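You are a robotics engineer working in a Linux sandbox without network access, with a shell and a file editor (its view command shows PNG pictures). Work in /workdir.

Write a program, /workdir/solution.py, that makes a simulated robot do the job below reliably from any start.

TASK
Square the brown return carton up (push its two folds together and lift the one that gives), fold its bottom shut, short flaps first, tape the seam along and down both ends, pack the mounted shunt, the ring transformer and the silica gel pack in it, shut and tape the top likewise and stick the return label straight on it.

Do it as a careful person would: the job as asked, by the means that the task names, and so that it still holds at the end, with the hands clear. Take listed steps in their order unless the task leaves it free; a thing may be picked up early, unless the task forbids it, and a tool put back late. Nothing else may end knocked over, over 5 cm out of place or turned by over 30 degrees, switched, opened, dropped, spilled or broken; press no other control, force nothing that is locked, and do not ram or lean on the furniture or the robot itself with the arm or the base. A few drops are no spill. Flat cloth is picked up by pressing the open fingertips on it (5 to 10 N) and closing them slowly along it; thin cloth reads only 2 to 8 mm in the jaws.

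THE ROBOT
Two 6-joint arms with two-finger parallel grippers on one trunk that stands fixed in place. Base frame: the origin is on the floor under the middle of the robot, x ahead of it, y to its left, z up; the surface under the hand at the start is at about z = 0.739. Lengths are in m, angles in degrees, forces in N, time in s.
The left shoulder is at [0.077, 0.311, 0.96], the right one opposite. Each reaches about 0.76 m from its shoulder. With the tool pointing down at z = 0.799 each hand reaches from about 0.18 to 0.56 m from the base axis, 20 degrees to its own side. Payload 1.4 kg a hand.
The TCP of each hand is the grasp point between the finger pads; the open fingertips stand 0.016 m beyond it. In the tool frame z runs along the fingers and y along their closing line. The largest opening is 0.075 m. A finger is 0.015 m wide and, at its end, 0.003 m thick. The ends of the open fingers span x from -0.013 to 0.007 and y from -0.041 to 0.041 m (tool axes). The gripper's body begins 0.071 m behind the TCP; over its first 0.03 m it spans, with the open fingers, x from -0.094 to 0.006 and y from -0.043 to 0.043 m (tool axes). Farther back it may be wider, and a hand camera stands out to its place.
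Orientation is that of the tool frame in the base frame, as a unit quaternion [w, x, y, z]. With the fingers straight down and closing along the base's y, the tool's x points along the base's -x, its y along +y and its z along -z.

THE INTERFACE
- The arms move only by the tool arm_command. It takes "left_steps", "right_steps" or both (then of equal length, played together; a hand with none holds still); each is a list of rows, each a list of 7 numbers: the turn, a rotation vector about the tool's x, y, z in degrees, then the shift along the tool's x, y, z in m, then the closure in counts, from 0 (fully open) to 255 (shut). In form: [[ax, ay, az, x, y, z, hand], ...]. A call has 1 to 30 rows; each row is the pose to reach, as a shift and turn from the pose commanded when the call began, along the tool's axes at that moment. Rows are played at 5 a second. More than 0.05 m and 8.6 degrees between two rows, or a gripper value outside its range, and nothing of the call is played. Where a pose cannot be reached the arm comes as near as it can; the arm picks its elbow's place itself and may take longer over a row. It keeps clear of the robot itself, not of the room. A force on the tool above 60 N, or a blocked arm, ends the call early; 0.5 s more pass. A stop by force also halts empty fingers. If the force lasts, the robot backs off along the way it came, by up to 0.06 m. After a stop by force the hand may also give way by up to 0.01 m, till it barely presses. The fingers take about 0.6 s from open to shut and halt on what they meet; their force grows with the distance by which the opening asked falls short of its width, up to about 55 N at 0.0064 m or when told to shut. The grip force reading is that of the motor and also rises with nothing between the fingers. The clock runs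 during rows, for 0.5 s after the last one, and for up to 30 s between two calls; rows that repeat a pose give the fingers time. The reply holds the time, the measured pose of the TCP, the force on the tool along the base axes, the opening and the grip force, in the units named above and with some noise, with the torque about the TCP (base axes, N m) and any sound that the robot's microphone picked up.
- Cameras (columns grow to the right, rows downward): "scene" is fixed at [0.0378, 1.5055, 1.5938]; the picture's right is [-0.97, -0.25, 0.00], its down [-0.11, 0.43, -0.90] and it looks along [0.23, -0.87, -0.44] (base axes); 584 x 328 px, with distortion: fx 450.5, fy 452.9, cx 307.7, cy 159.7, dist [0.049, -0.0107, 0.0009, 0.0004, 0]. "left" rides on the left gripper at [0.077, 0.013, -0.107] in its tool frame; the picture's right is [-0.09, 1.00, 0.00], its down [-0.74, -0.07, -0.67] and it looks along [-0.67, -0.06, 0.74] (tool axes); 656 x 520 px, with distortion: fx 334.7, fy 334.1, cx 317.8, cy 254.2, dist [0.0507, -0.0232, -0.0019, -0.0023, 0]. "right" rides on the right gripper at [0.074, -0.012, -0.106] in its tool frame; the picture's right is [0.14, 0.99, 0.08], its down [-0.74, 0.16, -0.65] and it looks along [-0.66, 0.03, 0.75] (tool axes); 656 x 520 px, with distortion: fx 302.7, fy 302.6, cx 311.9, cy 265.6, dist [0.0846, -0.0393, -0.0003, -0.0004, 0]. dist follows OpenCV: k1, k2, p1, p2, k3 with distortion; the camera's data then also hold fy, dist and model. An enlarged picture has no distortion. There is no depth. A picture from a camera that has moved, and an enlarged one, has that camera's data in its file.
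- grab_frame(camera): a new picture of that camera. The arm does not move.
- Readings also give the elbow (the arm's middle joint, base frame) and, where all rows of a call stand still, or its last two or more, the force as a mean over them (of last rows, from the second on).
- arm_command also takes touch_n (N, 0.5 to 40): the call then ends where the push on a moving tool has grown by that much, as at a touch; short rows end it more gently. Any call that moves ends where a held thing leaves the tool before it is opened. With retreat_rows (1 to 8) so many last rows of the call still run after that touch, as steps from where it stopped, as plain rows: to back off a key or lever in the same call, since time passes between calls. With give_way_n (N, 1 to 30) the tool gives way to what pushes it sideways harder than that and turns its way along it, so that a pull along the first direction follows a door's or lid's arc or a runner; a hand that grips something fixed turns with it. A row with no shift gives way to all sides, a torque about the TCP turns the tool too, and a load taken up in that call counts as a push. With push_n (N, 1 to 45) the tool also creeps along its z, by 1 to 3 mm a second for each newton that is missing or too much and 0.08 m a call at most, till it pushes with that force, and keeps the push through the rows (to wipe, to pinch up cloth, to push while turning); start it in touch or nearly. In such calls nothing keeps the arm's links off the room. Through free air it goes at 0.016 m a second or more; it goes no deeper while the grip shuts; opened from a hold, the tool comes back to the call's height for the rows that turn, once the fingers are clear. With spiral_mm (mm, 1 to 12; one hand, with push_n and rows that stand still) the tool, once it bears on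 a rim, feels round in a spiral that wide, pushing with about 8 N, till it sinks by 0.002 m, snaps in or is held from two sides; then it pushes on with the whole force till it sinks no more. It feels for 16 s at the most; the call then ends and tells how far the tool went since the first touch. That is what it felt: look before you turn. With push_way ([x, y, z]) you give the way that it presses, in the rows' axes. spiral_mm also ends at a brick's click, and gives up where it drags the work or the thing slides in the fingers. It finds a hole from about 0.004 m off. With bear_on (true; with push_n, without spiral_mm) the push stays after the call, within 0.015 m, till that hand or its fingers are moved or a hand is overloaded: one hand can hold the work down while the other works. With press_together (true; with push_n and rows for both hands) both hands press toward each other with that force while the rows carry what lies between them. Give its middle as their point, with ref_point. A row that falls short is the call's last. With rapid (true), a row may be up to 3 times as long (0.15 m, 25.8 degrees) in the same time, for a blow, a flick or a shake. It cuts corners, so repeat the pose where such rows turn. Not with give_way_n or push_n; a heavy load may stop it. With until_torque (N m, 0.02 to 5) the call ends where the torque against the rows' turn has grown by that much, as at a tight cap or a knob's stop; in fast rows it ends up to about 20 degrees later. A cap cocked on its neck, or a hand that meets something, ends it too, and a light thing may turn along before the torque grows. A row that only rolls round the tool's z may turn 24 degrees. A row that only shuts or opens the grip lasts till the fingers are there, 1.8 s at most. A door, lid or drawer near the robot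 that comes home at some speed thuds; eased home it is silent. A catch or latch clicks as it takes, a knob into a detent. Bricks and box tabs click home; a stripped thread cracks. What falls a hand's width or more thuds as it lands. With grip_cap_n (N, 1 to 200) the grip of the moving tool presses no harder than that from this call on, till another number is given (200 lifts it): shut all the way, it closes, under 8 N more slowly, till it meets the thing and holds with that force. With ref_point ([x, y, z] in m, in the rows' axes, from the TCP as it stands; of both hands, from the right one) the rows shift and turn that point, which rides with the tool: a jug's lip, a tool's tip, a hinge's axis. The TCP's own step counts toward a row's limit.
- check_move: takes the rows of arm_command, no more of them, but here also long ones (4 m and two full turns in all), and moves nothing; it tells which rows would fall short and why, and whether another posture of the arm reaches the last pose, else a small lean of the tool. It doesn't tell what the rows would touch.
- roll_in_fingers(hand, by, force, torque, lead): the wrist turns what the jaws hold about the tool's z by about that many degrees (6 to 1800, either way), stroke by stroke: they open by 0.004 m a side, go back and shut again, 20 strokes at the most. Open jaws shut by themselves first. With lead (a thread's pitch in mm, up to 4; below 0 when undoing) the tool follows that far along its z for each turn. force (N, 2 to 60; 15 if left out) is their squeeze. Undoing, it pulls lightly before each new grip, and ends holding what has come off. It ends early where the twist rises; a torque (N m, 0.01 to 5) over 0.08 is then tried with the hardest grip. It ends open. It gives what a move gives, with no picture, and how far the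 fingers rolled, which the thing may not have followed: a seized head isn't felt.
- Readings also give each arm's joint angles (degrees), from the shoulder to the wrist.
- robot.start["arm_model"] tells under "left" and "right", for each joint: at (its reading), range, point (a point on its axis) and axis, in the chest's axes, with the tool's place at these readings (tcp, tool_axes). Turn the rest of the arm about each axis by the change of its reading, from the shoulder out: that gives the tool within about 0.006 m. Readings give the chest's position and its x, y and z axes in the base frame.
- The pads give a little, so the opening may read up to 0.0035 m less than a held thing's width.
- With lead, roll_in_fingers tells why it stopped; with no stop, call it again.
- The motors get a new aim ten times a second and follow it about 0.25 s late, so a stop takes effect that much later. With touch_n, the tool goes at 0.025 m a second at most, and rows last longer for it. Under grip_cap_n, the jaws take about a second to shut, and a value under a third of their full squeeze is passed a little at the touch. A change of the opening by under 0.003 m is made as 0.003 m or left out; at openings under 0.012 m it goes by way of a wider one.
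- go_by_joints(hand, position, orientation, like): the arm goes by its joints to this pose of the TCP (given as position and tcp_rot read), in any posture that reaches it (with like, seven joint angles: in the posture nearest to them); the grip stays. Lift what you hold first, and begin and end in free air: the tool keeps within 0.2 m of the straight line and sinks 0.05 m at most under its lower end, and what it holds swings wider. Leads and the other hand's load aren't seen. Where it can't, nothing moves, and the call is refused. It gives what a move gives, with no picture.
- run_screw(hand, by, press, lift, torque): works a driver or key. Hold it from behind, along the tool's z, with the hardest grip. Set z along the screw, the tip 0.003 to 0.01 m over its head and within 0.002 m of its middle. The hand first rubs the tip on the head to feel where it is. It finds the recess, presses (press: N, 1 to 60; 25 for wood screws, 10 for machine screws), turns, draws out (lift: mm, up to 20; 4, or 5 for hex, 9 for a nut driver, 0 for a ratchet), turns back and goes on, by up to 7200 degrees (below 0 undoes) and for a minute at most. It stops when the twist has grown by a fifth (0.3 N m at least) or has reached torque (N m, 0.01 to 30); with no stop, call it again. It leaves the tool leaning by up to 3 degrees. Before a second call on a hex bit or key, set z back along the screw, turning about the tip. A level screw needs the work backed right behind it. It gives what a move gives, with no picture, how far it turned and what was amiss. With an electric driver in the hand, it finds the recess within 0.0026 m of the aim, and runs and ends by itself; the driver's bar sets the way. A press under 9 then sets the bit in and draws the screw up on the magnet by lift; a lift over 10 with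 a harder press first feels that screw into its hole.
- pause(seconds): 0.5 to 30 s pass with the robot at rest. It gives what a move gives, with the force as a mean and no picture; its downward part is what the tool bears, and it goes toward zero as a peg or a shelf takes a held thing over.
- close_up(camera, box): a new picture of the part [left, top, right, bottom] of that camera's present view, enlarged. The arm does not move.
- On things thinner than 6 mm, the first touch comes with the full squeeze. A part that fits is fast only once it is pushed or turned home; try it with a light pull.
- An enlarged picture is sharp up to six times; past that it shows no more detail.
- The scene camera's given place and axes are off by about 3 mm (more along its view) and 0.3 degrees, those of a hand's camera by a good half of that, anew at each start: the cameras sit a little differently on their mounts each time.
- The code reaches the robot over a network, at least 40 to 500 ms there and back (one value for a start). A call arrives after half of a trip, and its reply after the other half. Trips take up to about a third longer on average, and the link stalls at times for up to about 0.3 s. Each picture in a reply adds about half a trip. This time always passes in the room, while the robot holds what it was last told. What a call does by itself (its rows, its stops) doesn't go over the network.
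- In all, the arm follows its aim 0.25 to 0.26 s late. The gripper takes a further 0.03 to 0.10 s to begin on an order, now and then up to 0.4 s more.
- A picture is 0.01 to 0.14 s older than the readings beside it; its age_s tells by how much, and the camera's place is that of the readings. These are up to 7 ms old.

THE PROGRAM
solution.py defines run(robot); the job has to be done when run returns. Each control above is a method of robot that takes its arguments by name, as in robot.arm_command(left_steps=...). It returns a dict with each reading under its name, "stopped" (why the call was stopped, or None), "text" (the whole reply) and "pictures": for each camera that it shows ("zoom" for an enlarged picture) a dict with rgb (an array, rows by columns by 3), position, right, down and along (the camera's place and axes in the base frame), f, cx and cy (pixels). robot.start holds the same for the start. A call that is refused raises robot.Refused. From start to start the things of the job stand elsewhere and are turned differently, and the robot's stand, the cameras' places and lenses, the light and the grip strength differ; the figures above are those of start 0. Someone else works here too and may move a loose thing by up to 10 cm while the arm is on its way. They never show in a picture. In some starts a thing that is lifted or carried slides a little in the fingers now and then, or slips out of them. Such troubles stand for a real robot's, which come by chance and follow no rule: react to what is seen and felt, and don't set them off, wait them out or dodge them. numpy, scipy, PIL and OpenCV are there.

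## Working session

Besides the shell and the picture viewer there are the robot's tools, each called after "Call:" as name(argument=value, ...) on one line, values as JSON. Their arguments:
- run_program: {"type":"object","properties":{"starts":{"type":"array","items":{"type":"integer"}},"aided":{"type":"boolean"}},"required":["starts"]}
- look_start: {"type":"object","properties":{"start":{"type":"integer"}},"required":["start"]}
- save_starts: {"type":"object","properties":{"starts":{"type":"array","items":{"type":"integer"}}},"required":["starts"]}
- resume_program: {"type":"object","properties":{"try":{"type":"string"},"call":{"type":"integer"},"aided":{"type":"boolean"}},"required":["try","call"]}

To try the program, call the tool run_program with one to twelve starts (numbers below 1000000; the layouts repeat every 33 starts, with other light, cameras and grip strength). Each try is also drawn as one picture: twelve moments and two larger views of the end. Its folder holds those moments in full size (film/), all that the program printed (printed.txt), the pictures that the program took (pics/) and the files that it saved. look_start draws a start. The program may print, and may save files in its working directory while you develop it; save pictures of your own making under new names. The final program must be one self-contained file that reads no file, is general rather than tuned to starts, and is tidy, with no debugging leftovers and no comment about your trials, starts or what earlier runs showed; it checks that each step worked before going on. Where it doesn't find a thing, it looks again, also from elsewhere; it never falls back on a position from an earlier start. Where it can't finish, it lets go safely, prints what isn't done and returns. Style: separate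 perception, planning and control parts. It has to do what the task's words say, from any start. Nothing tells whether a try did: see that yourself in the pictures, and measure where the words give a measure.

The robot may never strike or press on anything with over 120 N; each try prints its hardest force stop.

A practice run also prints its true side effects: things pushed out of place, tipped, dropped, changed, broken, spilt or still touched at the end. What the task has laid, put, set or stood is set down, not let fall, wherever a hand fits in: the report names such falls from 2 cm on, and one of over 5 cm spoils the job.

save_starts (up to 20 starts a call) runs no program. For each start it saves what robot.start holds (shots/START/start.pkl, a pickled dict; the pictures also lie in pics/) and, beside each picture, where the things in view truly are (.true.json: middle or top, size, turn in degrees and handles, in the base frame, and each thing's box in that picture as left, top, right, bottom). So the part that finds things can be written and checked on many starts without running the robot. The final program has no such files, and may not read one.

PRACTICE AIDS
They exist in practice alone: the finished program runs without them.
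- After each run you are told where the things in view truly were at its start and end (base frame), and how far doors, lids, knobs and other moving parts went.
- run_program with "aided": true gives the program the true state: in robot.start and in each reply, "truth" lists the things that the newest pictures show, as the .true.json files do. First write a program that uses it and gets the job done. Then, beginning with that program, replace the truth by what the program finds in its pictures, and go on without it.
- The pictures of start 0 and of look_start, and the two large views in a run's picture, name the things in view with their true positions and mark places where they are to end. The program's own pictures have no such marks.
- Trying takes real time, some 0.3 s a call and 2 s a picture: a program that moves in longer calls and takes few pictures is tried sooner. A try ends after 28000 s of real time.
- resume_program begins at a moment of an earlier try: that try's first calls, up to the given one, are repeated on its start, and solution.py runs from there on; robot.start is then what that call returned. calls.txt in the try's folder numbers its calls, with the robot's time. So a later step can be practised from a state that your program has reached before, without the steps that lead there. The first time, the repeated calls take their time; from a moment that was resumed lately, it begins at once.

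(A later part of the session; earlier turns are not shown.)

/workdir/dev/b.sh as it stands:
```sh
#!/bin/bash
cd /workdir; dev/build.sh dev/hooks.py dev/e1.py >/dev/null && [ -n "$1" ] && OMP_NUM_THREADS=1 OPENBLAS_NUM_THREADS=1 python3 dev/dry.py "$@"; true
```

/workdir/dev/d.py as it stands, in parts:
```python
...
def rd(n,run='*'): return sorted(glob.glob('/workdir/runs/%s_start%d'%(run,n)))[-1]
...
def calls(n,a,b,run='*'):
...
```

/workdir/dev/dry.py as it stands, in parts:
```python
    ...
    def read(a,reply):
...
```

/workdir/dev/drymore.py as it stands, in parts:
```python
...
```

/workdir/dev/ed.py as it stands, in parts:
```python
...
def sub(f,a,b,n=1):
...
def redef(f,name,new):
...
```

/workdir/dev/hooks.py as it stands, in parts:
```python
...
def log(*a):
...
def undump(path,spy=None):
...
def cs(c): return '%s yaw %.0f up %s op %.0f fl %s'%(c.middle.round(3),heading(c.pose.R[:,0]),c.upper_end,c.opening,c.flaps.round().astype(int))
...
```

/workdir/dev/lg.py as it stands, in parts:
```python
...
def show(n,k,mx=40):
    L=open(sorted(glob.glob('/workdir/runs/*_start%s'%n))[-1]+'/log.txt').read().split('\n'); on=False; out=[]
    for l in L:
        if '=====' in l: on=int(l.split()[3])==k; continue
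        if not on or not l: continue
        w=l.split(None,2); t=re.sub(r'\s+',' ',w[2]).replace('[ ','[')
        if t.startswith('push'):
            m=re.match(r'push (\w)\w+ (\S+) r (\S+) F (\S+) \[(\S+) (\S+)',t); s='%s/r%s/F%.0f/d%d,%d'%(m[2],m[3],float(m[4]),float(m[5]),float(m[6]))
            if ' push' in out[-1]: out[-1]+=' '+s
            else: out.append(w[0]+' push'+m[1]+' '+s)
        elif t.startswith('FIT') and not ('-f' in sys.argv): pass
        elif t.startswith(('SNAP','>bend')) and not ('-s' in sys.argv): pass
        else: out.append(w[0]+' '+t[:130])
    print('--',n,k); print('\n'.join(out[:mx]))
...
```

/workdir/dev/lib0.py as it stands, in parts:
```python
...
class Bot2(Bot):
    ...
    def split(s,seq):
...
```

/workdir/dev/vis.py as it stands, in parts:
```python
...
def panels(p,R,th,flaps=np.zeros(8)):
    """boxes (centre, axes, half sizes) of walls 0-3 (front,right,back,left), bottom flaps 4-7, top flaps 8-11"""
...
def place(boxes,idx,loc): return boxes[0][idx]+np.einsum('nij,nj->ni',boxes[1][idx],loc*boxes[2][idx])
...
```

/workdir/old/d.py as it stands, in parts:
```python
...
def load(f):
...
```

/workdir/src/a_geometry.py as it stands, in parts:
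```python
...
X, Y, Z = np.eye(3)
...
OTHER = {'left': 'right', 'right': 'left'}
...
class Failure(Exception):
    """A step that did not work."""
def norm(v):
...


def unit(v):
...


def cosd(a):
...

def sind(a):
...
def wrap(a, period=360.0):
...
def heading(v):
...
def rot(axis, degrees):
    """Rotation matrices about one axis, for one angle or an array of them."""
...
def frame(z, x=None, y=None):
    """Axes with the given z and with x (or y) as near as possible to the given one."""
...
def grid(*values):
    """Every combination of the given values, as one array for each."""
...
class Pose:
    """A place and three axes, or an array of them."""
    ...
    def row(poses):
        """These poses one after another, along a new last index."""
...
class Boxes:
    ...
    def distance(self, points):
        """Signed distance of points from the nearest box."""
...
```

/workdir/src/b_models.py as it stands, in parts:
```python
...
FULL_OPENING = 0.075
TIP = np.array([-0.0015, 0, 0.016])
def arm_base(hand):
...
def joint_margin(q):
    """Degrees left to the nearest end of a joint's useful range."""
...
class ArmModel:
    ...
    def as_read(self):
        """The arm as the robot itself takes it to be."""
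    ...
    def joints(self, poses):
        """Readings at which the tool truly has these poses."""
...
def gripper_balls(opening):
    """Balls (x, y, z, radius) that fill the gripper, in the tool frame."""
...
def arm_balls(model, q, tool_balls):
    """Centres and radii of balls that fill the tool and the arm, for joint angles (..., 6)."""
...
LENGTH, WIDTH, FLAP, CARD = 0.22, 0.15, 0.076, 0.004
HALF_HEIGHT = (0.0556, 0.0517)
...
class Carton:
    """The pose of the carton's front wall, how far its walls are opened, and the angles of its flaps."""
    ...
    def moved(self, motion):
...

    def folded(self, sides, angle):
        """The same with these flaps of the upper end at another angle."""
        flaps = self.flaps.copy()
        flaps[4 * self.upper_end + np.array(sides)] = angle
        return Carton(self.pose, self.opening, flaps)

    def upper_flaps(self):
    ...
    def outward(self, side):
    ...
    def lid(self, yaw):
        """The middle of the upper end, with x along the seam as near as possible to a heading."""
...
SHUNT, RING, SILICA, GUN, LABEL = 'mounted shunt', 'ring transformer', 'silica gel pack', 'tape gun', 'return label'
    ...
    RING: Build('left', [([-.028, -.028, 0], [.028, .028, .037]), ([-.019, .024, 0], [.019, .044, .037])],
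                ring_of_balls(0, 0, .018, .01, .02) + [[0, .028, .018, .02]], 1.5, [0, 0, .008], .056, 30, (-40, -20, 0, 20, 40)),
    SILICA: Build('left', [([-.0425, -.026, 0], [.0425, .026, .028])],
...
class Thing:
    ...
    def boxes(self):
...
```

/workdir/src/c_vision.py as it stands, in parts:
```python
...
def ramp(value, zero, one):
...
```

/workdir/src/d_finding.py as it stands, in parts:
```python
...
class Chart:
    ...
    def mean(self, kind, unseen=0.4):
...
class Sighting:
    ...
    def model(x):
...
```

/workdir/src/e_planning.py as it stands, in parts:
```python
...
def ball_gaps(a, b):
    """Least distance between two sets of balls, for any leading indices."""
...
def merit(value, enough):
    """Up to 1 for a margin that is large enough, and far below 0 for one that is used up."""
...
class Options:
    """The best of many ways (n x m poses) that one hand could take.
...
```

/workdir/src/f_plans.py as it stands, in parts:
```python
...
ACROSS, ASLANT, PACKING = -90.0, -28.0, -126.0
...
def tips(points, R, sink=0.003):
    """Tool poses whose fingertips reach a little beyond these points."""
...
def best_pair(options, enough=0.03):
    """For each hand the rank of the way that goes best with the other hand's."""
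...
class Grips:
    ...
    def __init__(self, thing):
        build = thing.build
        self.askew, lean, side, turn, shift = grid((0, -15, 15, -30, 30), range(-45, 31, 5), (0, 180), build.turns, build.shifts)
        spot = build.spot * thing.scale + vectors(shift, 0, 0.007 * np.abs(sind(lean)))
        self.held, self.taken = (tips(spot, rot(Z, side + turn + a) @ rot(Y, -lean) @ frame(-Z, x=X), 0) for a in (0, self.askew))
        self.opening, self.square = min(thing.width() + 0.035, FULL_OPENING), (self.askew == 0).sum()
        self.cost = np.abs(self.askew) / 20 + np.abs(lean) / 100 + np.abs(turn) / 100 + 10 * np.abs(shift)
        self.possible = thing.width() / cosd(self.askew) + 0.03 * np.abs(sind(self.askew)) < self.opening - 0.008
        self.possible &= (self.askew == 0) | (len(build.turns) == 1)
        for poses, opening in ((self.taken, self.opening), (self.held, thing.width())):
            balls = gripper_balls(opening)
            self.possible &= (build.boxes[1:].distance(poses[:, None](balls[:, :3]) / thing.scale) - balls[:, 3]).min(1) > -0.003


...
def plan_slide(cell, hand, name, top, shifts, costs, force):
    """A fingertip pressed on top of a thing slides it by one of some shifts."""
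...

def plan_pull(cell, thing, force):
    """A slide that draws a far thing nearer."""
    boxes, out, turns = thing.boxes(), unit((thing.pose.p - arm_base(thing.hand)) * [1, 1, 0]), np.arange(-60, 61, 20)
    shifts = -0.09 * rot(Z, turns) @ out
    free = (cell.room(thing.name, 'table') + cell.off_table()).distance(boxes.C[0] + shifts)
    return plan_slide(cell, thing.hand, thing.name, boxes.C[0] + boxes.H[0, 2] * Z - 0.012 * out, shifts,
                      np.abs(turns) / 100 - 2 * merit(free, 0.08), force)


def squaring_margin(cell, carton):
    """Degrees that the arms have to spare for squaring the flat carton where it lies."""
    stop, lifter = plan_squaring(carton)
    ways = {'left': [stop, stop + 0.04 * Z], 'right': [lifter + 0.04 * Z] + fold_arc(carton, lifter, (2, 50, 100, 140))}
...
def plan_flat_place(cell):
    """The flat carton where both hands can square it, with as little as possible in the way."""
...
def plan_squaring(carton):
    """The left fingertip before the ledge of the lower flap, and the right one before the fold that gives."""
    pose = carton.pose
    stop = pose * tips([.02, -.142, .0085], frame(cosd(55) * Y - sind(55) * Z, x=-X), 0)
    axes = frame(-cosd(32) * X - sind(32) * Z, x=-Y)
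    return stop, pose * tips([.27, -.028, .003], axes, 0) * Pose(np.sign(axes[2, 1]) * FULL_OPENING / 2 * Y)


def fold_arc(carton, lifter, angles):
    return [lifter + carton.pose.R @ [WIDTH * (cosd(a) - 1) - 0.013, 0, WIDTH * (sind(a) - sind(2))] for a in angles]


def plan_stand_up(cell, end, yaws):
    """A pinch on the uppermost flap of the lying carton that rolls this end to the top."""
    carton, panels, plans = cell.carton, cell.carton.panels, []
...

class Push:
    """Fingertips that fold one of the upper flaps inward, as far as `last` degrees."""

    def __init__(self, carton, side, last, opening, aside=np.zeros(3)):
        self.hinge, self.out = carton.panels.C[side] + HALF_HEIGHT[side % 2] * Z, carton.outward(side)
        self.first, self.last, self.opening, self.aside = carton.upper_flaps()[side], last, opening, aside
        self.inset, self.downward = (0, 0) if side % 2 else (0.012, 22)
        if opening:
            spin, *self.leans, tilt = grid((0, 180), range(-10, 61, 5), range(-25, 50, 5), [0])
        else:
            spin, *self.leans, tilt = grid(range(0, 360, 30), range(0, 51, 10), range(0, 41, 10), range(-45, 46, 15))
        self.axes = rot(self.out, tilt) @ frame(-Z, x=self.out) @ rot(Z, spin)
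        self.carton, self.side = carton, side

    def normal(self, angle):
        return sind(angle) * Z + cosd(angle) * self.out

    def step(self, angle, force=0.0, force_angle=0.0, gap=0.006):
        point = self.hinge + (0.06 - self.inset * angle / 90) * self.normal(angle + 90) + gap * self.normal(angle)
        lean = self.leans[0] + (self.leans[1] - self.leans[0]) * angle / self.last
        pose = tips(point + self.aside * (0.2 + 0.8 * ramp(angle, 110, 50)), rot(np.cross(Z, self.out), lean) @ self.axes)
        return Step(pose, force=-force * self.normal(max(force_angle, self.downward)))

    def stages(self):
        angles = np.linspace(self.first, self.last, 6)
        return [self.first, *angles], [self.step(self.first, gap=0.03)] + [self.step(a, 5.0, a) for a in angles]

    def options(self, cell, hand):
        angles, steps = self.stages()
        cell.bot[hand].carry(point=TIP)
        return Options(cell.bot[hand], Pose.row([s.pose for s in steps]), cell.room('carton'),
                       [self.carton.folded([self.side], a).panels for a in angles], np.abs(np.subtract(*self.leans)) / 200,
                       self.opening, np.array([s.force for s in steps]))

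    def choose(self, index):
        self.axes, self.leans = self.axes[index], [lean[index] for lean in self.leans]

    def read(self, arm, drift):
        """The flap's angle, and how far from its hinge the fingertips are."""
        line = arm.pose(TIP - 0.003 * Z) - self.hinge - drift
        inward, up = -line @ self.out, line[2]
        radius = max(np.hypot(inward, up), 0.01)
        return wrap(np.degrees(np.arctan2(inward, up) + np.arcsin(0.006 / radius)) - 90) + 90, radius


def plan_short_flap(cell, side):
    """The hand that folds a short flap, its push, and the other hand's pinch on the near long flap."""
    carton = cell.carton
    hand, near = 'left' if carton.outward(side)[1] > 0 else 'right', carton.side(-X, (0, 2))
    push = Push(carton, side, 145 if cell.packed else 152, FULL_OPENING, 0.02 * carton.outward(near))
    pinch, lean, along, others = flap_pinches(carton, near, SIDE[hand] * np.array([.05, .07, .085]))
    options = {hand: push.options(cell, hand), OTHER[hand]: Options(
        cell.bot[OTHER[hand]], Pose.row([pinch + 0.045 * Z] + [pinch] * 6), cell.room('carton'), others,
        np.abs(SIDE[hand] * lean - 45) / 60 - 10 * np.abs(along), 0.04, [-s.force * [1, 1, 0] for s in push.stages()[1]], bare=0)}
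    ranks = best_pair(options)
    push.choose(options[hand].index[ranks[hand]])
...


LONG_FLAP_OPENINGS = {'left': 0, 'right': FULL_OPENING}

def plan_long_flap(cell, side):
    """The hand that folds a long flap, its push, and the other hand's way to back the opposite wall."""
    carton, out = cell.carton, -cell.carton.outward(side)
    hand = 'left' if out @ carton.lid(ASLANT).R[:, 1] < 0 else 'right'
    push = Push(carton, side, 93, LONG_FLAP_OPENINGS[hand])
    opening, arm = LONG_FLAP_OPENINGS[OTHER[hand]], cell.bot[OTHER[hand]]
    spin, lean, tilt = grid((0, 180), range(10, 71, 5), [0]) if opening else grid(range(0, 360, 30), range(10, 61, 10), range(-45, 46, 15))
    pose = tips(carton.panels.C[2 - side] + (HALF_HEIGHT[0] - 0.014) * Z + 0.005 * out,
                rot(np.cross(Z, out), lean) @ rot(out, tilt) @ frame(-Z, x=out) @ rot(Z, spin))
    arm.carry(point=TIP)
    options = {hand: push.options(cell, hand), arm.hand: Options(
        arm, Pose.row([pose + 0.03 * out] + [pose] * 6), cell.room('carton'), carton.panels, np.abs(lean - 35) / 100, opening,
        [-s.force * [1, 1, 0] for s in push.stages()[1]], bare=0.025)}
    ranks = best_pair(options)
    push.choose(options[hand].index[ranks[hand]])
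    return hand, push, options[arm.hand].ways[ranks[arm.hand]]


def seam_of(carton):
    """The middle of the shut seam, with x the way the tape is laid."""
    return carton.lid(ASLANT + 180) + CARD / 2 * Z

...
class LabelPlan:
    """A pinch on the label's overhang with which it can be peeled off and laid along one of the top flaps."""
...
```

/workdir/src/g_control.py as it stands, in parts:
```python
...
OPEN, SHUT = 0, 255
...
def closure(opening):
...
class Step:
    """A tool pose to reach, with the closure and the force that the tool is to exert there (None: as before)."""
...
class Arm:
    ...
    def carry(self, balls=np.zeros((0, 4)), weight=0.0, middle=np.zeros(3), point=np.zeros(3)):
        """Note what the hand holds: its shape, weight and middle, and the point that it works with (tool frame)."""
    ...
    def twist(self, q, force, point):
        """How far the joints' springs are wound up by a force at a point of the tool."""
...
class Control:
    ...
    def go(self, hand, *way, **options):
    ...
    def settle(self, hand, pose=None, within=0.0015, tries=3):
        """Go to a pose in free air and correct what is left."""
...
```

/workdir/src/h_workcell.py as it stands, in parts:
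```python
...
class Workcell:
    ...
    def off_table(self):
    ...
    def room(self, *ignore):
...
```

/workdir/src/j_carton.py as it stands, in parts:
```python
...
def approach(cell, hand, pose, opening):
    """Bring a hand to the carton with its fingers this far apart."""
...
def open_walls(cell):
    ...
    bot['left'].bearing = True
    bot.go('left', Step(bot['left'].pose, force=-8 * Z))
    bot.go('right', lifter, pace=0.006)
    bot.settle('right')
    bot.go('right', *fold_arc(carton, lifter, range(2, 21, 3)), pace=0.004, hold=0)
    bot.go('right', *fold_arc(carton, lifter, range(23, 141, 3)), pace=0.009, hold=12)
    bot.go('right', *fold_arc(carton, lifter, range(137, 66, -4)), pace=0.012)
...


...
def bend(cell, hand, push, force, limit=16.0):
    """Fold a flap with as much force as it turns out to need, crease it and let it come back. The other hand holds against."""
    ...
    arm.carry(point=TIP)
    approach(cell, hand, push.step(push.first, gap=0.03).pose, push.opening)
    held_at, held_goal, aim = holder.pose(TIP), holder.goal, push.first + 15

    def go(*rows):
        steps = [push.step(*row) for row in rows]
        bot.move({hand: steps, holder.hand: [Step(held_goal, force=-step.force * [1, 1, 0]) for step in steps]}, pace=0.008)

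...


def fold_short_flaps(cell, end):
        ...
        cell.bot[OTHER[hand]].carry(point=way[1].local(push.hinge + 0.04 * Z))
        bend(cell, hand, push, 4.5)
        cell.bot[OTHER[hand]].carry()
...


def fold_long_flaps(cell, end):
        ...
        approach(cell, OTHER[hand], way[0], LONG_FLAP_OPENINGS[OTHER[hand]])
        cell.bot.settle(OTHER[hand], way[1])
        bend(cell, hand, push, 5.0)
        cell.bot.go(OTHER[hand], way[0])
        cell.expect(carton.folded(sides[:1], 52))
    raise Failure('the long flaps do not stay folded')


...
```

View /workdir/dev/m.png

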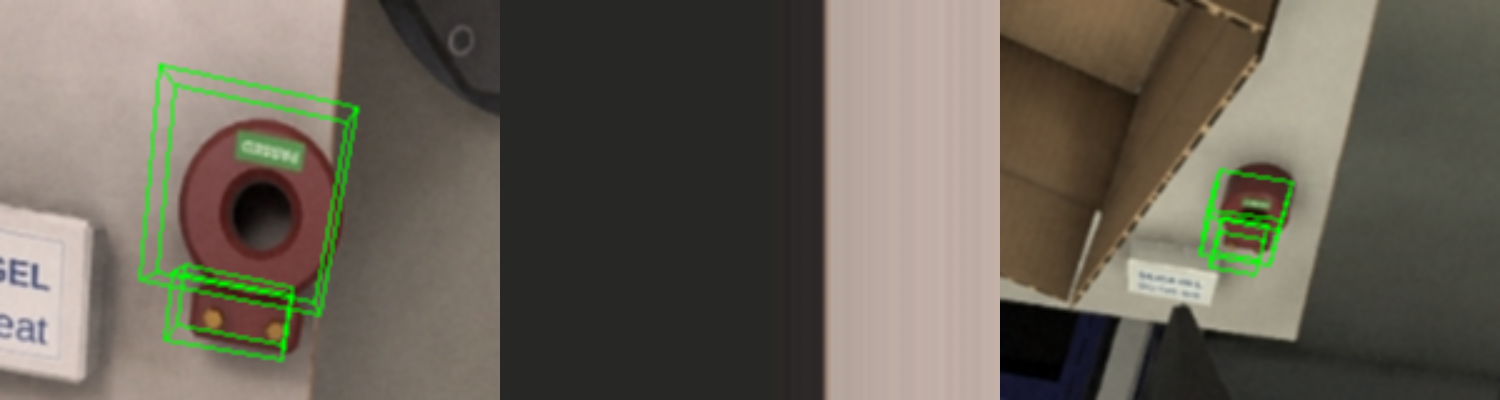

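```bash
cd /workdir && python3 dev/lg.py 3:2:22 0:2:30 9:2:12 14:2:12 | cut -c1-260
```

```text
-- 3 2
166 PLAN stand the carton up [23. 54. inf] ['right']
166 >carry_by_flap right
172 GRIP right 0.0026
181 CARTON [0.436 0.021 0.873] yaw -90 up 0 op 75 fl [4 1 -2 0 0 1 -1 0]
181 PAIR plan_short_flap [19. 149. 20.] [31. 129. -3.] gap 49
186 GRIP left 0.0026
190 pushr 14/r61/F4/d-1,-1 27/r57/F5/d-1,-2 34/r55/F5/d0,0 39/r54/F7/d1,0 43/r54/F8/d2,1 51/r53/F10/d2,0 53/r52/F11/d3,1 56/r52/F13/d5,0 58/r52/F15/d6,0 61/r51/F16/d7,0
209 CARTON [0.441 0.035 0.873] yaw -90 up 0 op 83 fl [5 29 -3 -1 0 1 -1 0]
209 PLAN turn the carton [28. 137. 45.] ['right']
209 >carry_by_flap right
215 GRIP right 0.0026
224 CARTON [0.412 0.002 0.873] yaw -92 up 0 op 84 fl [4 29 -3 0 0 1 -1 0]
224 PAIR plan_short_flap [22. 151. 10.] [19. 129. -1.] gap 11
229 GRIP left 0.0026
233 pushr 42/r60/F4/d-1,-1 52/r59/F5/d-1,-1 58/r58/F6/d-1,0 60/r58/F7/d-1,0 67/r59/F9/d-1,-1 71/r58/F10/d-1,0 74/r57/F12/d-2,0 77/r56/F14/d-1,0 79/r56/F16/d0,0 82/r53/F16/d0,1
252 CARTON [0.417 0.006 0.873] yaw -92 up 0 op 87 fl [4 42 -3 0 0 1 -1 0]
252 PAIR plan_short_flap [21. 150. 10.] [26. 129. -4.] gap 30
257 GRIP left 0.0026
260 pushr 19/r82/F4/d0,0 66/r111/F10/d-11,-31 86/r86/F6/d-6,-13 92/r83/F5/d-6,-9 94/r84/F7/d-6,-8 96/r86/F9/d-7,-8 98/r86/F10/d-6,-8 99/r86/F12/d-6,-7 102/r86/F15/d-6,-7 104/r86/F16/d-6,-7
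279 CARTON [0.411 -0.016 0.873] yaw -94 up 0 op 80 fl [4 30 -4 0 0 1 -1 0]
279 PAIR plan_short_flap [20. 149. 7.] [17. 129. 1.] gap 8
284 GRIP left 0.0026
-- 0 2
123 PLAN stand the carton up [12. 39. inf] ['right']
123 >carry_by_flap right
130 GRIP right 0.0027
139 CARTON [0.438 0.013 0.87 ] yaw -100 up 0 op 79 fl [3 0 0 2 0 0 -1 0]
139 PLAN turn the carton [14. 134. 23.] ['right']
139 >carry_by_flap right
145 GRIP right 0.0027
154 CARTON [0.424 0.001 0.87 ] yaw -90 up 0 op 78 fl [4 1 -1 1 0 0 -1 0]
154 PAIR plan_short_flap [24. 149. 22.] [33. 129. -1.] gap 40
159 GRIP left 0.0027
163 pushr 6/r52/F4/d-1,-2 26/r66/F6/d-1,-2 39/r64/F5/d-1,-2 45/r63/F6/d0,-1 50/r62/F7/d0,-1 55/r62/F9/d0,-1 58/r61/F10/d0,-1 62/r61/F12/d-1,-2 70/r60/F14/d0,-3 75/r59/F15/d3,-2 79/r58/F16/d4,-2
183 CARTON [0.426 0.006 0.87 ] yaw -91 up 0 op 86 fl [5 42 -3 2 0 0 -1 0]
183 PAIR plan_short_flap [30. 150. 14.] [21. 129. -3.] gap 31
188 GRIP left 0.0027
191 pushr 52/r64/F4/d-1,0 62/r63/F5/d-2,-1 65/r62/F6/d-2,0 66/r62/F8/d-2,-1 67/r62/F10/d-2,-1 111/r66/F12/d-4,-4 162/r62/F8/d-1,3
207 CARTON [0.427 0.002 0.87 ] yaw -93 up 0 op 88 fl [4 93 -2 2 0 0 -1 0]
207 PAIR plan_short_flap [16. 129. -5.] [31. 153. 45.] gap 82
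212 GRIP right 0.0027
216 pushl 2/r52/F4/d-1,0 4/r50/F6/d-1,0 6/r49/F8/d-2,0 7/r48/F10/d-2,1 8/r47/F12/d-2,1 9/r45/F14/d-3,1 11/r44/F16/d-3,2
232 CARTON [0.428 -0.002 0.87 ] yaw -93 up 0 op 88 fl [4 93 -2 3 0 0 -1 0]
232 PAIR plan_short_flap [17. 129. -5.] [31. 153. 45.] gap 82
237 GRIP right 0.0027
240 pushl 0/r48/F4/d-1,0 2/r51/F7/d-1,1 3/r49/F9/d-1,1 5/r48/F11/d-2,1 6/r47/F13/d-2,2 7/r46/F15/d-2,2 8/r45/F16/d-2,2
256 CARTON [0.427 -0.007 0.87 ] yaw -92 up 0 op 88 fl [5 93 -3 4 0 0 -1 0]
256 >let_go
261 CARTON [0.427 -0.007 0.87 ] yaw -92 up 0 op 88 fl [5 93 -2 3 0 0 -1 0]
261 PAIR plan_short_flap [21. 129. -6.] [28. 152. 45.] gap 82
266 GRIP right 0.0027
269 pushl 1/r49/F4/d-1,0 3/r52/F7/d-1,0 4/r50/F9/d-1,1 6/r49/F11/d-1,1 7/r48/F13/d-2,2 8/r46/F15/d-2,2 11/r37/F16/d-2,2
285 CARTON [0.429 -0.01 0.87 ] yaw -92 up 0 op 88 fl [4 93 -2 3 0 0 -1 0]
-- 9 2
266 PLAN stand the carton up [20. 55. inf] ['right']
266 >carry_by_flap right
273 GRIP right 0.0029
282 CARTON [0.44 0.016 0.875] yaw -90 up 0 op 74 fl [1 1 1 0 0 1 -1 0]
282 PAIR plan_short_flap [20. 148. 23.] [32. 128. -7.] gap 50
287 GRIP left 0.0026
291 pushr 16/r63/F4/d-2,-2 26/r52/F4/d-1,0 35/r50/F6/d-1,0 43/r50/F6/d-1,0 46/r50/F8/d1,1 48/r50/F9/d1,1 55/r50/F11/d3,0 56/r49/F13/d3,1 59/r49/F15/d3,1 64/r48/F16/d2,1
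310 CARTON [0.449 0.034 0.875] yaw -90 up 0 op 84 fl [3 29 -1 0 0 1 -1 0]
310 PLAN turn the carton [26. 139. 45.] ['right']
310 >carry_by_flap right
316 GRIP right 0.0026
325 CARTON [0.426 0.001 0.875] yaw -90 up 0 op 83 fl [4 29 -2 0 0 1 -1 0]
-- 14 2
147 PLAN stand the carton up [15. 51. inf] ['right']
147 >carry_by_flap right
153 GRIP right 0.0027
162 CARTON [0.435 0.014 0.87 ] yaw -90 up 0 op 76 fl [4 0 -2 1 0 0 -2 0]
162 PAIR plan_short_flap [18. 150. 21.] [39. 129. -3.] gap 33
167 GRIP left 0.0025
171 pushr 5/r53/F4/d0,-1 7/r45/F6/d0,0 37/r66/F8/d-7,-10 52/r60/F6/d-4,-2 57/r57/F6/d-1,2 67/r55/F8/d-2,2 92/r56/F9/d-3,-2 111/r67/F8/d-2,-1 129/r64/F8/d-1,0 138/r61/F7/d0,1 148/r58/F8/d1,3
191 CARTON [0.44 0.027 0.87 ] yaw -91 up 0 op 88 fl [3 97 -2 1 0 0 -2 0]
191 PLAN turn the carton [15. 131. 45.] ['right']
191 >carry_by_flap right
197 GRIP right 0.0025
206 CARTON [0.427 0.002 0.87 ] yaw -90 up 0 op 89 fl [4 95 -3 2 0 0 -2 0]
```

```bash
cd /workdir && python3 dev/o.py 0 199 3:244
```

```text
199 left tip [-40. -74.  48.] z [ 0.77 -0.06 -0.63] x [-0.63 -0.06 -0.77] q [ 24.   9. 102.  48.  42. -57.]
199 right tip [56. -3. 15.] z [-0.46  0.05 -0.89] x [ 0.89 -0.06 -0.46] q [ 29.  26.  79.  58.  66. -50.]
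244 left tip [-68. -73.  45.] z [ 0.64 -0.05 -0.77] x [-0.77 -0.03 -0.64] q [ 26.   8.  98.  56.  52. -60.]
244 right tip [ 68. -12.  35.] z [-0.31  0.04 -0.95] x [ 0.94 -0.1  -0.32] q [ 33.  24.  74.  65.  76. -45.]
```

View /workdir/dev/m.png

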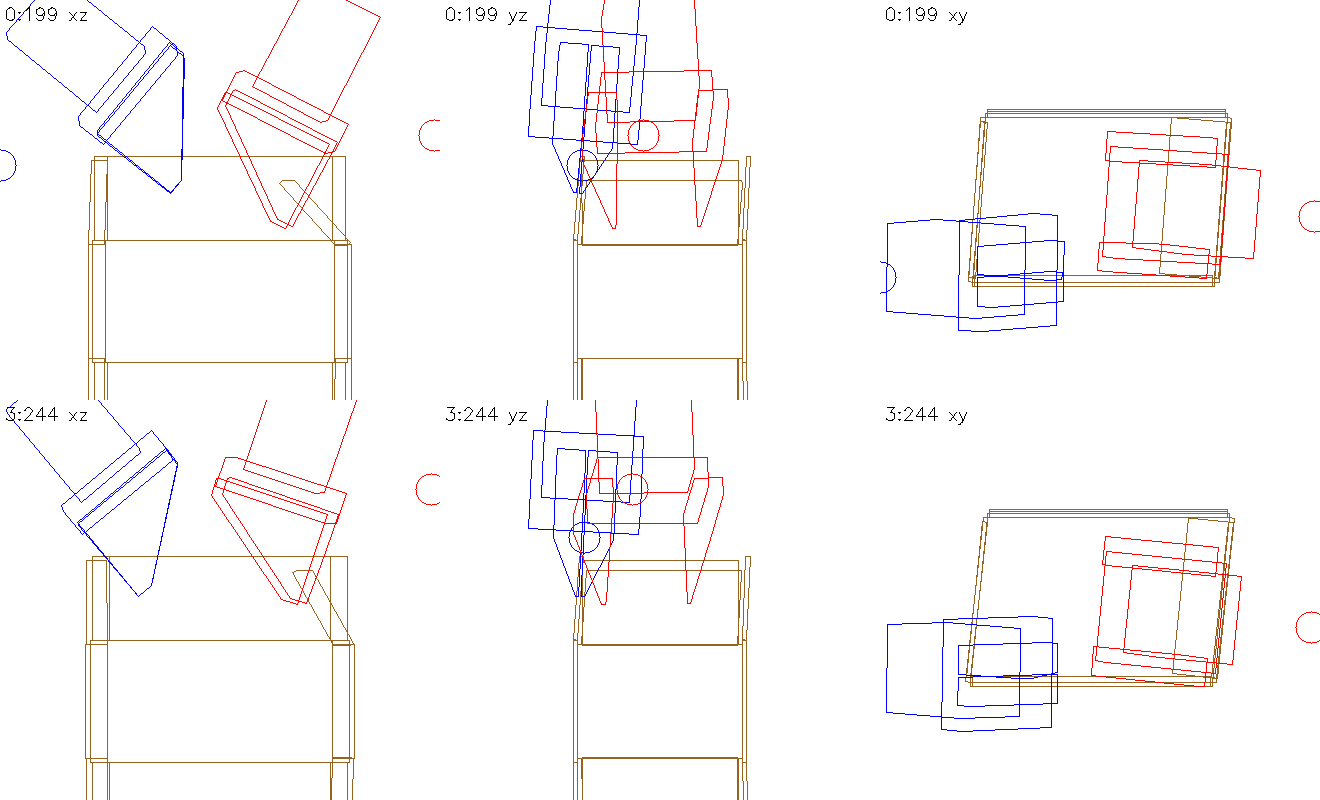

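```bash
cd /workdir && cat > /tmp/t.py <<'E'
exec(open('/workdir/dev/d.py').read())
calls(0,191,200); calls(3,233,244)
L=pickle.load(open(rd(3)+'/log.pkl','rb'))
print([l[4]['text'][:500] for l in L if l[0]==241])
E
python3 /tmp/t.py | cut -c1-600
```

```text
191 bend L [358  62 983] F[3 2 2] w3 R [411 -68 976] F[-2 -6  3] w75 
192 bend L [357  62 983] F[3 1 2] w3 R [415 -61 967] F[ 0 -5 10] w75 
193 bend L [357  62 983] F[1 2 0] w3 R [415 -60 964] F[-1 -8 13] w75 
194 bend L [357  62 983] F[0 3 0] w3 R [415 -60 963] F[ 3 -5 18] w74 
195 bend L [357  62 982] F[1 3 1] w3 R [415 -60 962] F[ 2 -6 20] w74 
196 bend L [355  58 983] F[ 0  1 -1] w3 R [410 -53 915] F[0 0 3] w75 
197 bend L [358  65 982] F[ 1 -2  0] w3 R [410 -83 876] F[-2  2  3] w75 
198 pause l [358  65 982] F[ 1 -2  0] w3 r [410 -83 876] F[0 4 2] w75 
199 bend L [355  60 984] F[1 0 1] w3 R [418 -59 953] F[ 2  2 -4] w75 
200 bend l [356  60 984] F[ 1 -1  1] w3 R [412 -60 984] F[-4 -1 -2] w75 
233 bend L [355  77 988] F[2 2 2] w3 R [403 -69 992] F[-3 -6  1] w75 
234 bend L [355  76 988] F[-1  2  0] w3 R [405 -61 985] F[-4 -8  4] w75 
235 bend L [355  77 988] F[ 0  4 -1] w3 R [407 -57 979] F[ -5 -10   8] w75 
236 bend L [355  77 988] F[-1  4 -2] w3 R [407 -56 978] F[ 0 -5 14] w75 
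237 bend L [355  76 988] F[-2  4 -1] w3 R [409 -52 971] F[ 2 -5 16] w75 
238 bend L [355  77 988] F[-1  2 -2] w3 R [409 -51 968] F[ 3 -4 18] w75 
239 bend L [354  77 988] F[-2  3 -2] w3 R [409 -51 965] F[ 1 -5 21] w75 
240 bend L [355  77 988] F[-1  1 -3] w3 R [410 -50 962] F[ 0 -6 22] w74 
241 bend L [356  77 988] F[-1  2 -1] w3 R [410 -50 959] F[ 0 -4 24] w74 
242 bend L [356  78 988] F[ 0  0 -1] w3 R [409 -50 957] F[ 2 -3 26] w74 
243 pause l [356  78 988] F[ 0  0 -1] w3 r [410 -50 956] F[ 1 -3 26] w73 
244 bend L [355  78 988] F[0 0 1] w3 R [406 -61 985] F[6 3 2] w75 
['time: 546.2\nleft_position: [0.3557, 0.0771, 0.9876]\nleft_tcp_rot: [0.241, 0.681, 0.641, -0.258]\nleft_force: [-1.1, 2.4, -1.4]\nleft_moment: [-0.14, -0.34, -0.03]\nleft_grip_width: 0.0026\nleft_grip_force: 51.1\nleft_joint angles: [25.9, 8.4, 0.0, 97.5, 55.6, 52.3, -61.1]\nleft_elbow: [0.1129, 0.2741, 1.221]\nright_position: [0.4101, -0.0496, 0.9592]\nright_tcp_rot: [0.143, -0.632, 0.753, 0.112]\nright_force: [-0.5, -4.5, 23.8]\nright_moment: [-0.13, 0.85, 0.37]\nright_grip_width: 0.0737\nright_grip_force: ']
```

```bash
cd /workdir && python3 dev/lg.py 14:3:12 | cut -c1-230; cat > /tmp/t.py <<'E'
exec(open('/workdir/dev/d.py').read())
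import re
t=open(rd(14)+'/log.txt').read(); t=t[t.index('===== 3'):]
ks=[int(l.split()[0]) for l in t.split('\n') if ' push right' in l]
calls(14,ks[0]-2,ks[0]+7); print(ks[0])
E
python3 /tmp/t.py | cut -c1-200
```

```text
-- 14 3
311 PLAN turn the carton [39. 111. 47.] ['left']
311 >carry_by_flap left
317 GRIP left 0.0025
326 CARTON [0.465 -0.04 0.87 ] yaw -28 up 0 op 88 fl [-1 92 -1 92 0 0 -2 0]
326 PAIR plan_long_flap [22. 121. 18.] [21. 60. 14.] gap 81
336 pushl 10/r57/F4/d0,1 15/r57/F6/d1,-1 23/r56/F7/d0,-1 41/r54/F8/d1,-1 59/r51/F8/d1,-1 78/r46/F8/d0,-1 84/r45/F8/d0,-2 86/r44/F9/d0,-1 86/r44/F10/d0,-2
353 CARTON [0.468 -0.039 0.87 ] yaw -28 up 0 op 87 fl [0 91 53 90 0 0 -2 0]
353 PAIR plan_long_flap [16. 92. 12.] [34. 139. 26.] gap 34
361 pushr 15/r57/F4/d-1,0 20/r59/F5/d4,6 21/r58/F7/d4,7 23/r58/F8/d4,8 24/r59/F11/d5,9 27/r61/F13/d4,9 29/r59/F14/d5,10 30/r59/F16/d5,10
377 CARTON [0.435 -0.101 0.87 ] yaw -28 up 0 op 87 fl [0 91 53 85 0 0 -2 0]
377 PLAN turn the carton [21. 144. 46.] ['right']
377 >carry_by_flap right
359 follow l [507  38 908] F[ 6 -1 -1] w0 R [ 414 -130  998] F[ 0 -1  1] w74 
361 bend L [506  38 905] F[ 9  2 -1] w0 R [431 -95 992] F[-6 -6  0] w74 
362 bend L [511  44 902] F[ 0  5 -3] w0 R [436 -84 993] F[-8 -9  3] w74 
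363 bend L [511  45 901] F[ 0  8 -4] w0 R [437 -82 992] F[ -8 -10   5] w74 
364 bend L [511  46 900] F[ 7  8 -2] w0 R [439 -79 992] F[ -8 -11   6] w74 
365 bend L [511  46 899] F[10  9 -2] w0 R [440 -78 991] F[ -8 -12   8] w74 
366 bend L [511  47 897] F[ 8 10 -4] w0 R [441 -74 992] F[ -8 -12   9] w74 
367 bend L [512  48 895] F[ 8 13 -4] w0 R [442 -72 990] F[-10 -13  10] w74 
368 bend L [512  48 895] F[ 4 13 -6] w0 R [442 -71 990] F[ -6 -13  17] w74 
361
```

```bash
cd /workdir
cat > /tmp/e.py <<'E'
exec(open('/workdir/dev/ed.py').read())
sub('b',"30, (-40, -20, 0, 20, 40))","30, (50, 70, 90, 110, 130))")
sub('f',"np.abs(turn) / 100 + 10","np.abs(turn - turn.mean()) / 100 + 10")
redef('f','plan_pull','''
def plan_pull(cell, thing, force):
    """A slide that brings a thing nearer, or into the open."""
    box, base = thing.boxes(), arm_base(thing.hand)
    shifts = 0.09 * rot(Z, np.arange(0, 360, 20)) @ X
    free = (cell.room(thing.name, 'table') + cell.off_table()).distance(box.C[0] + shifts)
    if free.max() <= 0.04:
        raise Failure('the %s is hemmed in' % thing.name)
    costs = 15 * np.abs(norm((box.C[0] + shifts - base)[:, :2]) - 0.36) - 2 * merit(free, 0.08)
    top = box.C[0] + box.H[0, 2] * Z - 0.012 * unit((thing.pose.p - base) * [1, 1, 0])
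    return plan_slide(cell, thing.hand, thing.name, top, shifts[free > 0.04], costs[free > 0.04], force)
''')
redef('f','Push','''
class Push:
    """Fingertips that fold one of the upper flaps inward, as far as `last` degrees.

    While the flap is still steep, one of them stands farther off by `spread`, which keeps the walls square."""

    def __init__(self, carton, side, last, opening, spread=np.zeros(3), run_up=0.03):
        self.hinge, self.out = carton.panels.C[side] + HALF_HEIGHT[side % 2] * Z, carton.outward(side)
        self.first, self.last, self.opening, self.spread = carton.upper_flaps()[side], last, opening, spread
        self.inset, self.downward = (0, 0) if side % 2 else (0.012, 32)
        if opening:
            spin, *self.leans, tilt = grid((0, 180), range(-10, 61, 5), range(-25, 50, 5), [0])
        else:
            spin, *self.leans, tilt = grid(range(0, 360, 30), range(0, 51, 10), range(0, 41, 10), range(-45, 46, 15))
        self.axes = rot(self.out, tilt) @ frame(-Z, x=self.out) @ rot(Z, spin)
        self.carton, self.side, self.run_up = carton, side, run_up

    def normal(self, angle):
        return sind(angle) * Z + cosd(angle) * self.out

    def step(self, angle, force=0.0, force_angle=0.0, gap=0.006):
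        point = self.hinge + (0.06 - self.inset * angle / 90) * self.normal(angle + 90) + gap * self.normal(angle)
        lean, spread = self.leans[0] + (self.leans[1] - self.leans[0]) * angle / self.last, self.spread * ramp(angle, 60, 20)
        return Step(tips(point + spread / 3, rot(np.cross(Z, self.out), lean) @ self.axes), closure(self.opening + norm(spread)),
                    -force * self.normal(max(force_angle, self.downward)))

    def stages(self):
        angles = np.linspace(self.first, self.last, 6)
        return [self.first, *angles], [self.step(self.first, gap=self.run_up)] + [self.step(a, 6.5, a) for a in angles]

    def options(self, cell, hand):
        angles, steps = self.stages()
        cell.bot[hand].carry(point=TIP)
        return Options(cell.bot[hand], Pose.row([s.pose for s in steps]), cell.room('carton'),
                       [self.carton.folded([self.side], a).panels for a in angles], np.abs(np.subtract(*self.leans)) / 200,
                       self.opening + norm(self.spread), np.array([s.force for s in steps]))

    def choose(self, index):
        self.axes, self.leans = self.axes[index], [lean[index] for lean in self.leans]

    def read(self, arm, drift):
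        """The flap's angle, and how far from its hinge the fingertips are."""
        line = arm.pose(TIP - 0.003 * Z) - self.hinge - drift
        inward, up = -line @ self.out, line[2]
        radius = max(np.hypot(inward, up), 0.01)
        return wrap(np.degrees(np.arctan2(inward, up) + np.arcsin(0.006 / radius)) - 90) + 90, radius
''')
sub('f',"""    push = Push(carton, side, 145 if cell.packed else 152, FULL_OPENING, 0.02 * carton.outward(near))
""","""    push = Push(carton.squared(near), side, 145 if cell.packed else 152, 0.045,
                0.03 * carton.outward(near) * (carton.upper_flaps()[4 - side] < 70), 0.03 + 0.11 * abs(cosd(carton.opening)))
""")
sub('b',"""    def folded(self, sides, angle):""","""    def squared(self, side):
        \"\"\"The same with its walls square and this one in its place.\"\"\"
        square = Carton(self.pose, 90, self.flaps)
        return square.moved(Pose(self.panels.C[side] - square.panels.C[side]))

    def folded(self, sides, angle):""")
redef('f','plan_long_flap','''
def plan_long_flap(cell, side):
    """The hand that folds a long flap, its push, and the other hand's way to back the opposite wall.

    If the flap on that wall is folded already, the other hand presses on it instead."""
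    carton, out = cell.carton, -cell.carton.outward(side)
    hand, folded = 'left' if out @ carton.lid(ASLANT).R[:, 1] < 0 else 'right', carton.upper_flaps()[2 - side] > 40
    push, press = Push(carton, side, 93, LONG_FLAP_OPENINGS[hand]), -10.0 * folded * Z
    opening, arm = LONG_FLAP_OPENINGS[OTHER[hand]], cell.bot[OTHER[hand]]
    spin, lean, tilt = grid((0, 180), range(10, 71, 5), [0]) if opening else grid(range(0, 360, 30), range(10, 61, 10), range(-45, 46, 15))
    pose = tips(carton.panels.C[2 - side] + HALF_HEIGHT[0] * Z + (0.012 * Z - 0.02 * out if folded else 0.005 * out - 0.012 * Z),
                rot(np.cross(Z, out), lean) @ rot(out, tilt) @ frame(-Z, x=out) @ rot(Z, spin))
    arm.carry(point=TIP)
    options = {hand: push.options(cell, hand), arm.hand: Options(
        arm, Pose.row([pose + 0.03 * unit(out + 2 * folded * Z)] + [pose] * 6), cell.room('carton'), carton.panels,
        np.abs(lean - 35) / 100, opening, [press - s.force * [1, 1, 0] for s in push.stages()[1]], bare=0.025)}
    ranks = best_pair(options)
    push.choose(options[hand].index[ranks[hand]])
    way = options[arm.hand].ways[ranks[arm.hand]]
    return hand, push, (way[0], way[1], Step(way[1], force=press))
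''')
sub('j',"""        cell.bot.settle(OTHER[hand], way[1])
        bend(cell, hand, push, 5.0)
        cell.bot.go(OTHER[hand], way[0])
""","""        cell.bot.settle(OTHER[hand], way[1])
        cell.bot.go(OTHER[hand], way[2])
        bend(cell, hand, push, 6.0)
        cell.bot.go(OTHER[hand], Step(way[1], force=0 * Z), way[0])
""")
sub('j',"""    approach(cell, hand, push.step(push.first, gap=0.03).pose, push.opening)
    held_at, held_goal, aim = holder.pose(TIP), holder.goal, push.first + 15
""","""    start = push.stages()[1][0]
    approach(cell, hand, start.pose, FULL_OPENING * (1 - start.grip / SHUT))
    held_at, held_goal, press, aim = holder.pose(TIP), holder.goal, holder.force, push.first + 15
""")
sub('j',"force=-step.force * [1, 1, 0]) for step in steps]}","force=press - step.force * [1, 1, 0]) for step in steps]}")
sub('j',"bend(cell, hand, push, 4.5)","bend(cell, hand, push, 5.0)")
E
python3 /tmp/e.py; cat > /tmp/t.py <<'E'
exec(open('/workdir/dev/d.py').read())
for n in (0,3,9,14,21,30):
  cell=undump(rd(n)+'/1.ckpt')[0]; carton=plan_flat_place(cell); pose=carton.pose; out=[]
  for el,sx,ly,F in ((55,.02,-.028,8),(61,0,-.035,12),(61,-.02,-.035,12),(61,-.04,-.035,12),(65,-.04,-.035,12),(61,-.02,-.045,12)):
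    stop = pose * tips([sx, -.142, .0085], frame(cosd(el) * Y - sind(el) * Z, x=-X), 0)
    axes = frame(-cosd(32) * X - sind(32) * Z, x=-Y); lifter=pose * tips([.27, ly, .003], axes, 0) * Pose(np.sign(axes[2, 1]) * FULL_OPENING / 2 * Y)
    L,R=cell.bot['left'],cell.bot['right']; ql=L.model.joints([stop,stop+.04*Z,stop+.02*pose.R[:,1]]); qr=R.model.joints(fold_arc(carton,lifter,range(2,141,6)))
    qa=ql[2:]+L.twist(ql[2:],-F*Z[None],np.zeros(3))
    g=ball_gaps(arm_balls(L.model.as_read(),qa,gripper_balls(0)),arm_balls(R.model.as_read(),qr,gripper_balls(.075))).min()
    g2=ball_gaps(arm_balls(L.model,ql[2:],gripper_balls(0)),arm_balls(R.model,qr,gripper_balls(.075))).min()
    out.append('%.0f/%.0f m%.0f/%.0f'%(g*1e3,g2*1e3,joint_margin(ql).min(),joint_margin(qr).min()))
  print(n,out)
E
python3 /tmp/t.py
```

```text
0 ['45/27 m52/22', '28/-1 m50/22', '33/4 m45/22', '42/14 m40/22', '32/4 m43/22', '26/-5 m45/22']
3 ['36/25 m38/24', '15/-3 m37/24', '18/3 m32/24', '26/13 m28/24', '16/4 m31/24', '10/-6 m32/24']
9 ['29/17 m25/22', '14/-8 m26/22', '23/1 m23/22', '37/16 m19/22', '28/8 m23/22', '17/-6 m23/22']
14 ['40/34 m47/17', '14/5 m47/19', '14/8 m42/19', '19/16 m37/19', '7/5 m39/19', '6/-1 m42/21']
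21 ['20/22 m29/25', '3/-5 m28/25', '12/2 m24/25', '25/14 m20/25', '16/5 m23/25', '5/-7 m24/25']
30 ['38/25 m36/25', '17/-3 m35/25', '20/2 m30/25', '28/13 m26/25', '17/4 m29/25', '13/-6 m30/25']
```

```bash
cd /workdir && cat > /tmp/e.py <<'E'
exec(open('/workdir/dev/ed.py').read())
sub('f',"tips([.02, -.142, .0085], frame(cosd(55) * Y - sind(55) * Z, x=-X), 0)","tips([-.005, -.142, .0085], frame(cosd(59) * Y - sind(59) * Z, x=-X), 0)")
redef('f','fold_arc','''
def fold_arc(carton, lifter, angles):
    """The finger reaches under the fold, deepest at first, and goes round with it."""
    return [lifter + carton.pose.R @ [WIDTH * (cosd(a) - 1) - 0.013 - 0.008 * ramp(a, 60, 20), 0, WIDTH * (sind(a) - sind(2))]
            for a in angles]
''')
sub('j',"force=-8 * Z","force=-11 * Z")
sub('j',"""    bot.go('right', *fold_arc(carton, lifter, range(2, 21, 3)), pace=0.004, hold=0)
""","""    bot.go('right', *fold_arc(carton, lifter, [1.3]), pace=0.003, hold=2)
    bot.go('right', *fold_arc(carton, lifter, range(5, 21, 3)), pace=0.004, hold=0)
""")
E
python3 /tmp/e.py; dev/b.sh 21 2>&1 | tail -5; grep -E "PAIR|PACK|FAIL" /tmp/dry/21/log.txt | cut -c1-170; cat dev/dry.py | head -30 | cut -c1-200
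```

```text
Trouble while trying to stick the label on: the label cannot be taken to the carton.
Trouble while trying to stick the label on: the label cannot be taken to the carton.
FAILED 12 stick the label on
real 18 cpu 18
robot t 1166
5 t7 PAIR plan_drag [38. 61. inf] [39. 83. inf] gap 45
47 t131 PAIR plan_short_flap [ 24. 151.  11.] [ 16. 123.  10.] gap 33
69 t174 PAIR plan_short_flap [ 15. 125.  14.] [ 28. 152.  44.] gap 43
104 t251 PAIR plan_long_flap [ 44. 140.  13.] [22. 67. 14.] gap 78
122 t293 PAIR plan_long_flap [ 20. 115.  12.] [ 47. 146.  27.] gap 42
160 t380 PAIR plan_steady [ 15. 108.  14.] [27. 34. inf] gap 21
209 t512 PAIR plan_tip_over [14. 87. 12.] [22. 63. 12.] gap 46
255 t631 PACK [-15.     40.23    5.562] z [-0.174  0.304 -0.937] tilt 18 beside 1000 gaps [59. 23. 22. 20. 14. 10.  4.] m 16
270 t674 PACK [75.    -2.798  4.123] z [ 0.5    0.091 -0.861] tilt 6 beside 4 gaps [58. 19. 14. 14.  7.  2.  3.] m 4
295 t742 PACK [-20.     -5.839   5.406] z [-0.342  0.195 -0.919] tilt 12 beside -4 gaps [64. 26. 16. 16. 16. -2. -4.] m 4
317 t801 PAIR plan_short_flap [31. 60. 10.] [ 42. 122.  13.] gap 32
339 t845 PAIR plan_short_flap [ 31. 151.  44.] [21. 60. 16.] gap 31
374 t919 PAIR plan_long_flap [ 52. 111.  13.] [28. 26.  4.] gap 67
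392 t959 PAIR plan_long_flap [16. 92. 13.] [ 27. 113.  14.] gap 39
419 t1016 PAIR plan_steady [16. 91. 11.] [15. 40. inf] gap 39
# kinematic dry run of solution.py (reach and python errors only): dry.py start [start...]
import sys,re,os,pickle,glob,json,shutil,numpy as np
os.environ['OMP_NUM_THREADS']='1'
src=open(os.environ.get('SOL','/workdir/solution.py')).read()
for n in map(int,sys.argv[1:]):
    G={'__name__':'sol'}; exec(compile(src,'solution.py','exec'),G); globals().update({k:v for k,v in G.items() if k[0]!='_' and k not in('n','G','src')})
    d='/tmp/dry/%d'%n; shutil.rmtree(d,ignore_errors=True); os.makedirs(d); os.chdir(d); T=json.load(open('/workdir/dev/layouts.json'))[str(n)]
    class R:
        class Refused(Exception): pass
        def __init__(s):
            s.s0=pickle.load(open('/workdir/shots/%d/start.pkl'%n,'rb')); s.t=0
            s.p={h:read_pose(s.s0,h) for h in HANDS}; s.w={h:.075 for h in s.p}; s.start=s.reply(); s.start['pictures']=s.s0['pictures']
        def reply(s,stopped=None):
            o={'stopped':stopped,'time':s.t,'text':'','pictures':{}}
            for h,p in s.p.items():
                q=Rotation.from_matrix(p.R).as_quat(); o.update({h+'_position':p.p,h+'_tcp_rot':q[[3,0,1,2]],h+'_force':[0,0,0],h+'_moment':[0,0,0],h+'_grip_width':max(s.w[h],.002),h+'_grip_force':0})
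            return o
        def arm_command(s,**k):
            for h in s.p:
                if h+'_steps' in k:
                    rows=k[h+'_steps']; i=len(rows)//4 if 'touch_n' in k else len(rows)-1; r=rows[i]; s.p[h]=s.p[h]*Pose(r[3:6],turn_matrix(r[:3])); s.w[h]=.075*(1-r[6]/255)
            s.t+=len(rows)*.2+.8; return s.reply('stopped in row %d as was asked'%(i+1) if 'touch_n' in k else None)
        def pause(s,seconds): return s.reply()
        def go_by_joints(s,**k): return s.reply()
    rng=np.random.default_rng(n)
    def survey(c):
        c.table=T['table']; P=lambda k,z:Pose([*T[k][:2],c.table+z],rot(Z,T[k][2]))
        c.carton=Carton(P('carton',.002)); c.rest(*HANDS); desk=P('desk',0); c.lay_out(desk,.6,desk*Pose([.46,0,0],LEAFLET_TILT))
        for k in BUILDS: c.things[k]=Thing(k,P(k,LOOKS[k].level))
    def see_carton(c,*a,**k):
```

```bash
cd /workdir && cat > /tmp/t.py <<'E'
exec(open('/workdir/dev/d.py').read())
cell=undump('/tmp/dry/21/12.ckpt')[0]; L=cell.things[LABEL]; print(L.pose.p,heading(L.pose.R[:,0]),cell.things[GUN].pose.p,heading(cell.things[GUN].pose.R[:,0]),cell.things[GUN].home.p,cs(cell.carton))
O=[]; oi=Options.__init__
def w(s,*a,**k): oi(s,*a,**k); O.append(s)
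Options.__init__=w
try: LabelPlan(cell,L)
except Failure: pass
G=np.array(grid((0, 10, 20, 30, 40, 50), (35, 45, 55), range(-45, 46, 15),(0, 180), (1, -1), (90, -90))).T
for o in O: print(np.isfinite(o.scores).sum(), o.margins[:3].round().tolist(), G[o.index[:3]].tolist(), sorted({tuple(map(int,g[2:4])) for g in G[np.isfinite(o.scores)]}))
E
python3 /tmp/t.py
```

```text
[ 0.369 -0.491  0.824] -71.99999999990784 [ 0.321 -0.233  0.778] 152.9999999999682 [ 0.422 -0.303  0.778] [ 0.468 -0.039  0.807] yaw 155 up 1 op 88 fl [90 90 90 90 90 90 90 90]
24 [[9.0, 35.0, 35.0], [9.0, 35.0, 35.0], [9.0, 35.0, 35.0]] [[50.0, 45.0, -30.0, 0.0, 1.0, -90.0], [50.0, 45.0, -30.0, 0.0, 1.0, 90.0], [50.0, 35.0, -30.0, 0.0, 1.0, 90.0]] [(-30, 0)]
108 [[18.0, 108.0, 23.0], [20.0, 69.0, 16.0], [24.0, 93.0, 21.0]] [[50.0, 35.0, 15.0, 180.0, 1.0, 90.0], [50.0, 35.0, 45.0, 180.0, 1.0, 90.0], [50.0, 35.0, 30.0, 180.0, 1.0, 90.0]] [(-45, 0), (15, 180), (30, 180), (45, 180)]
```

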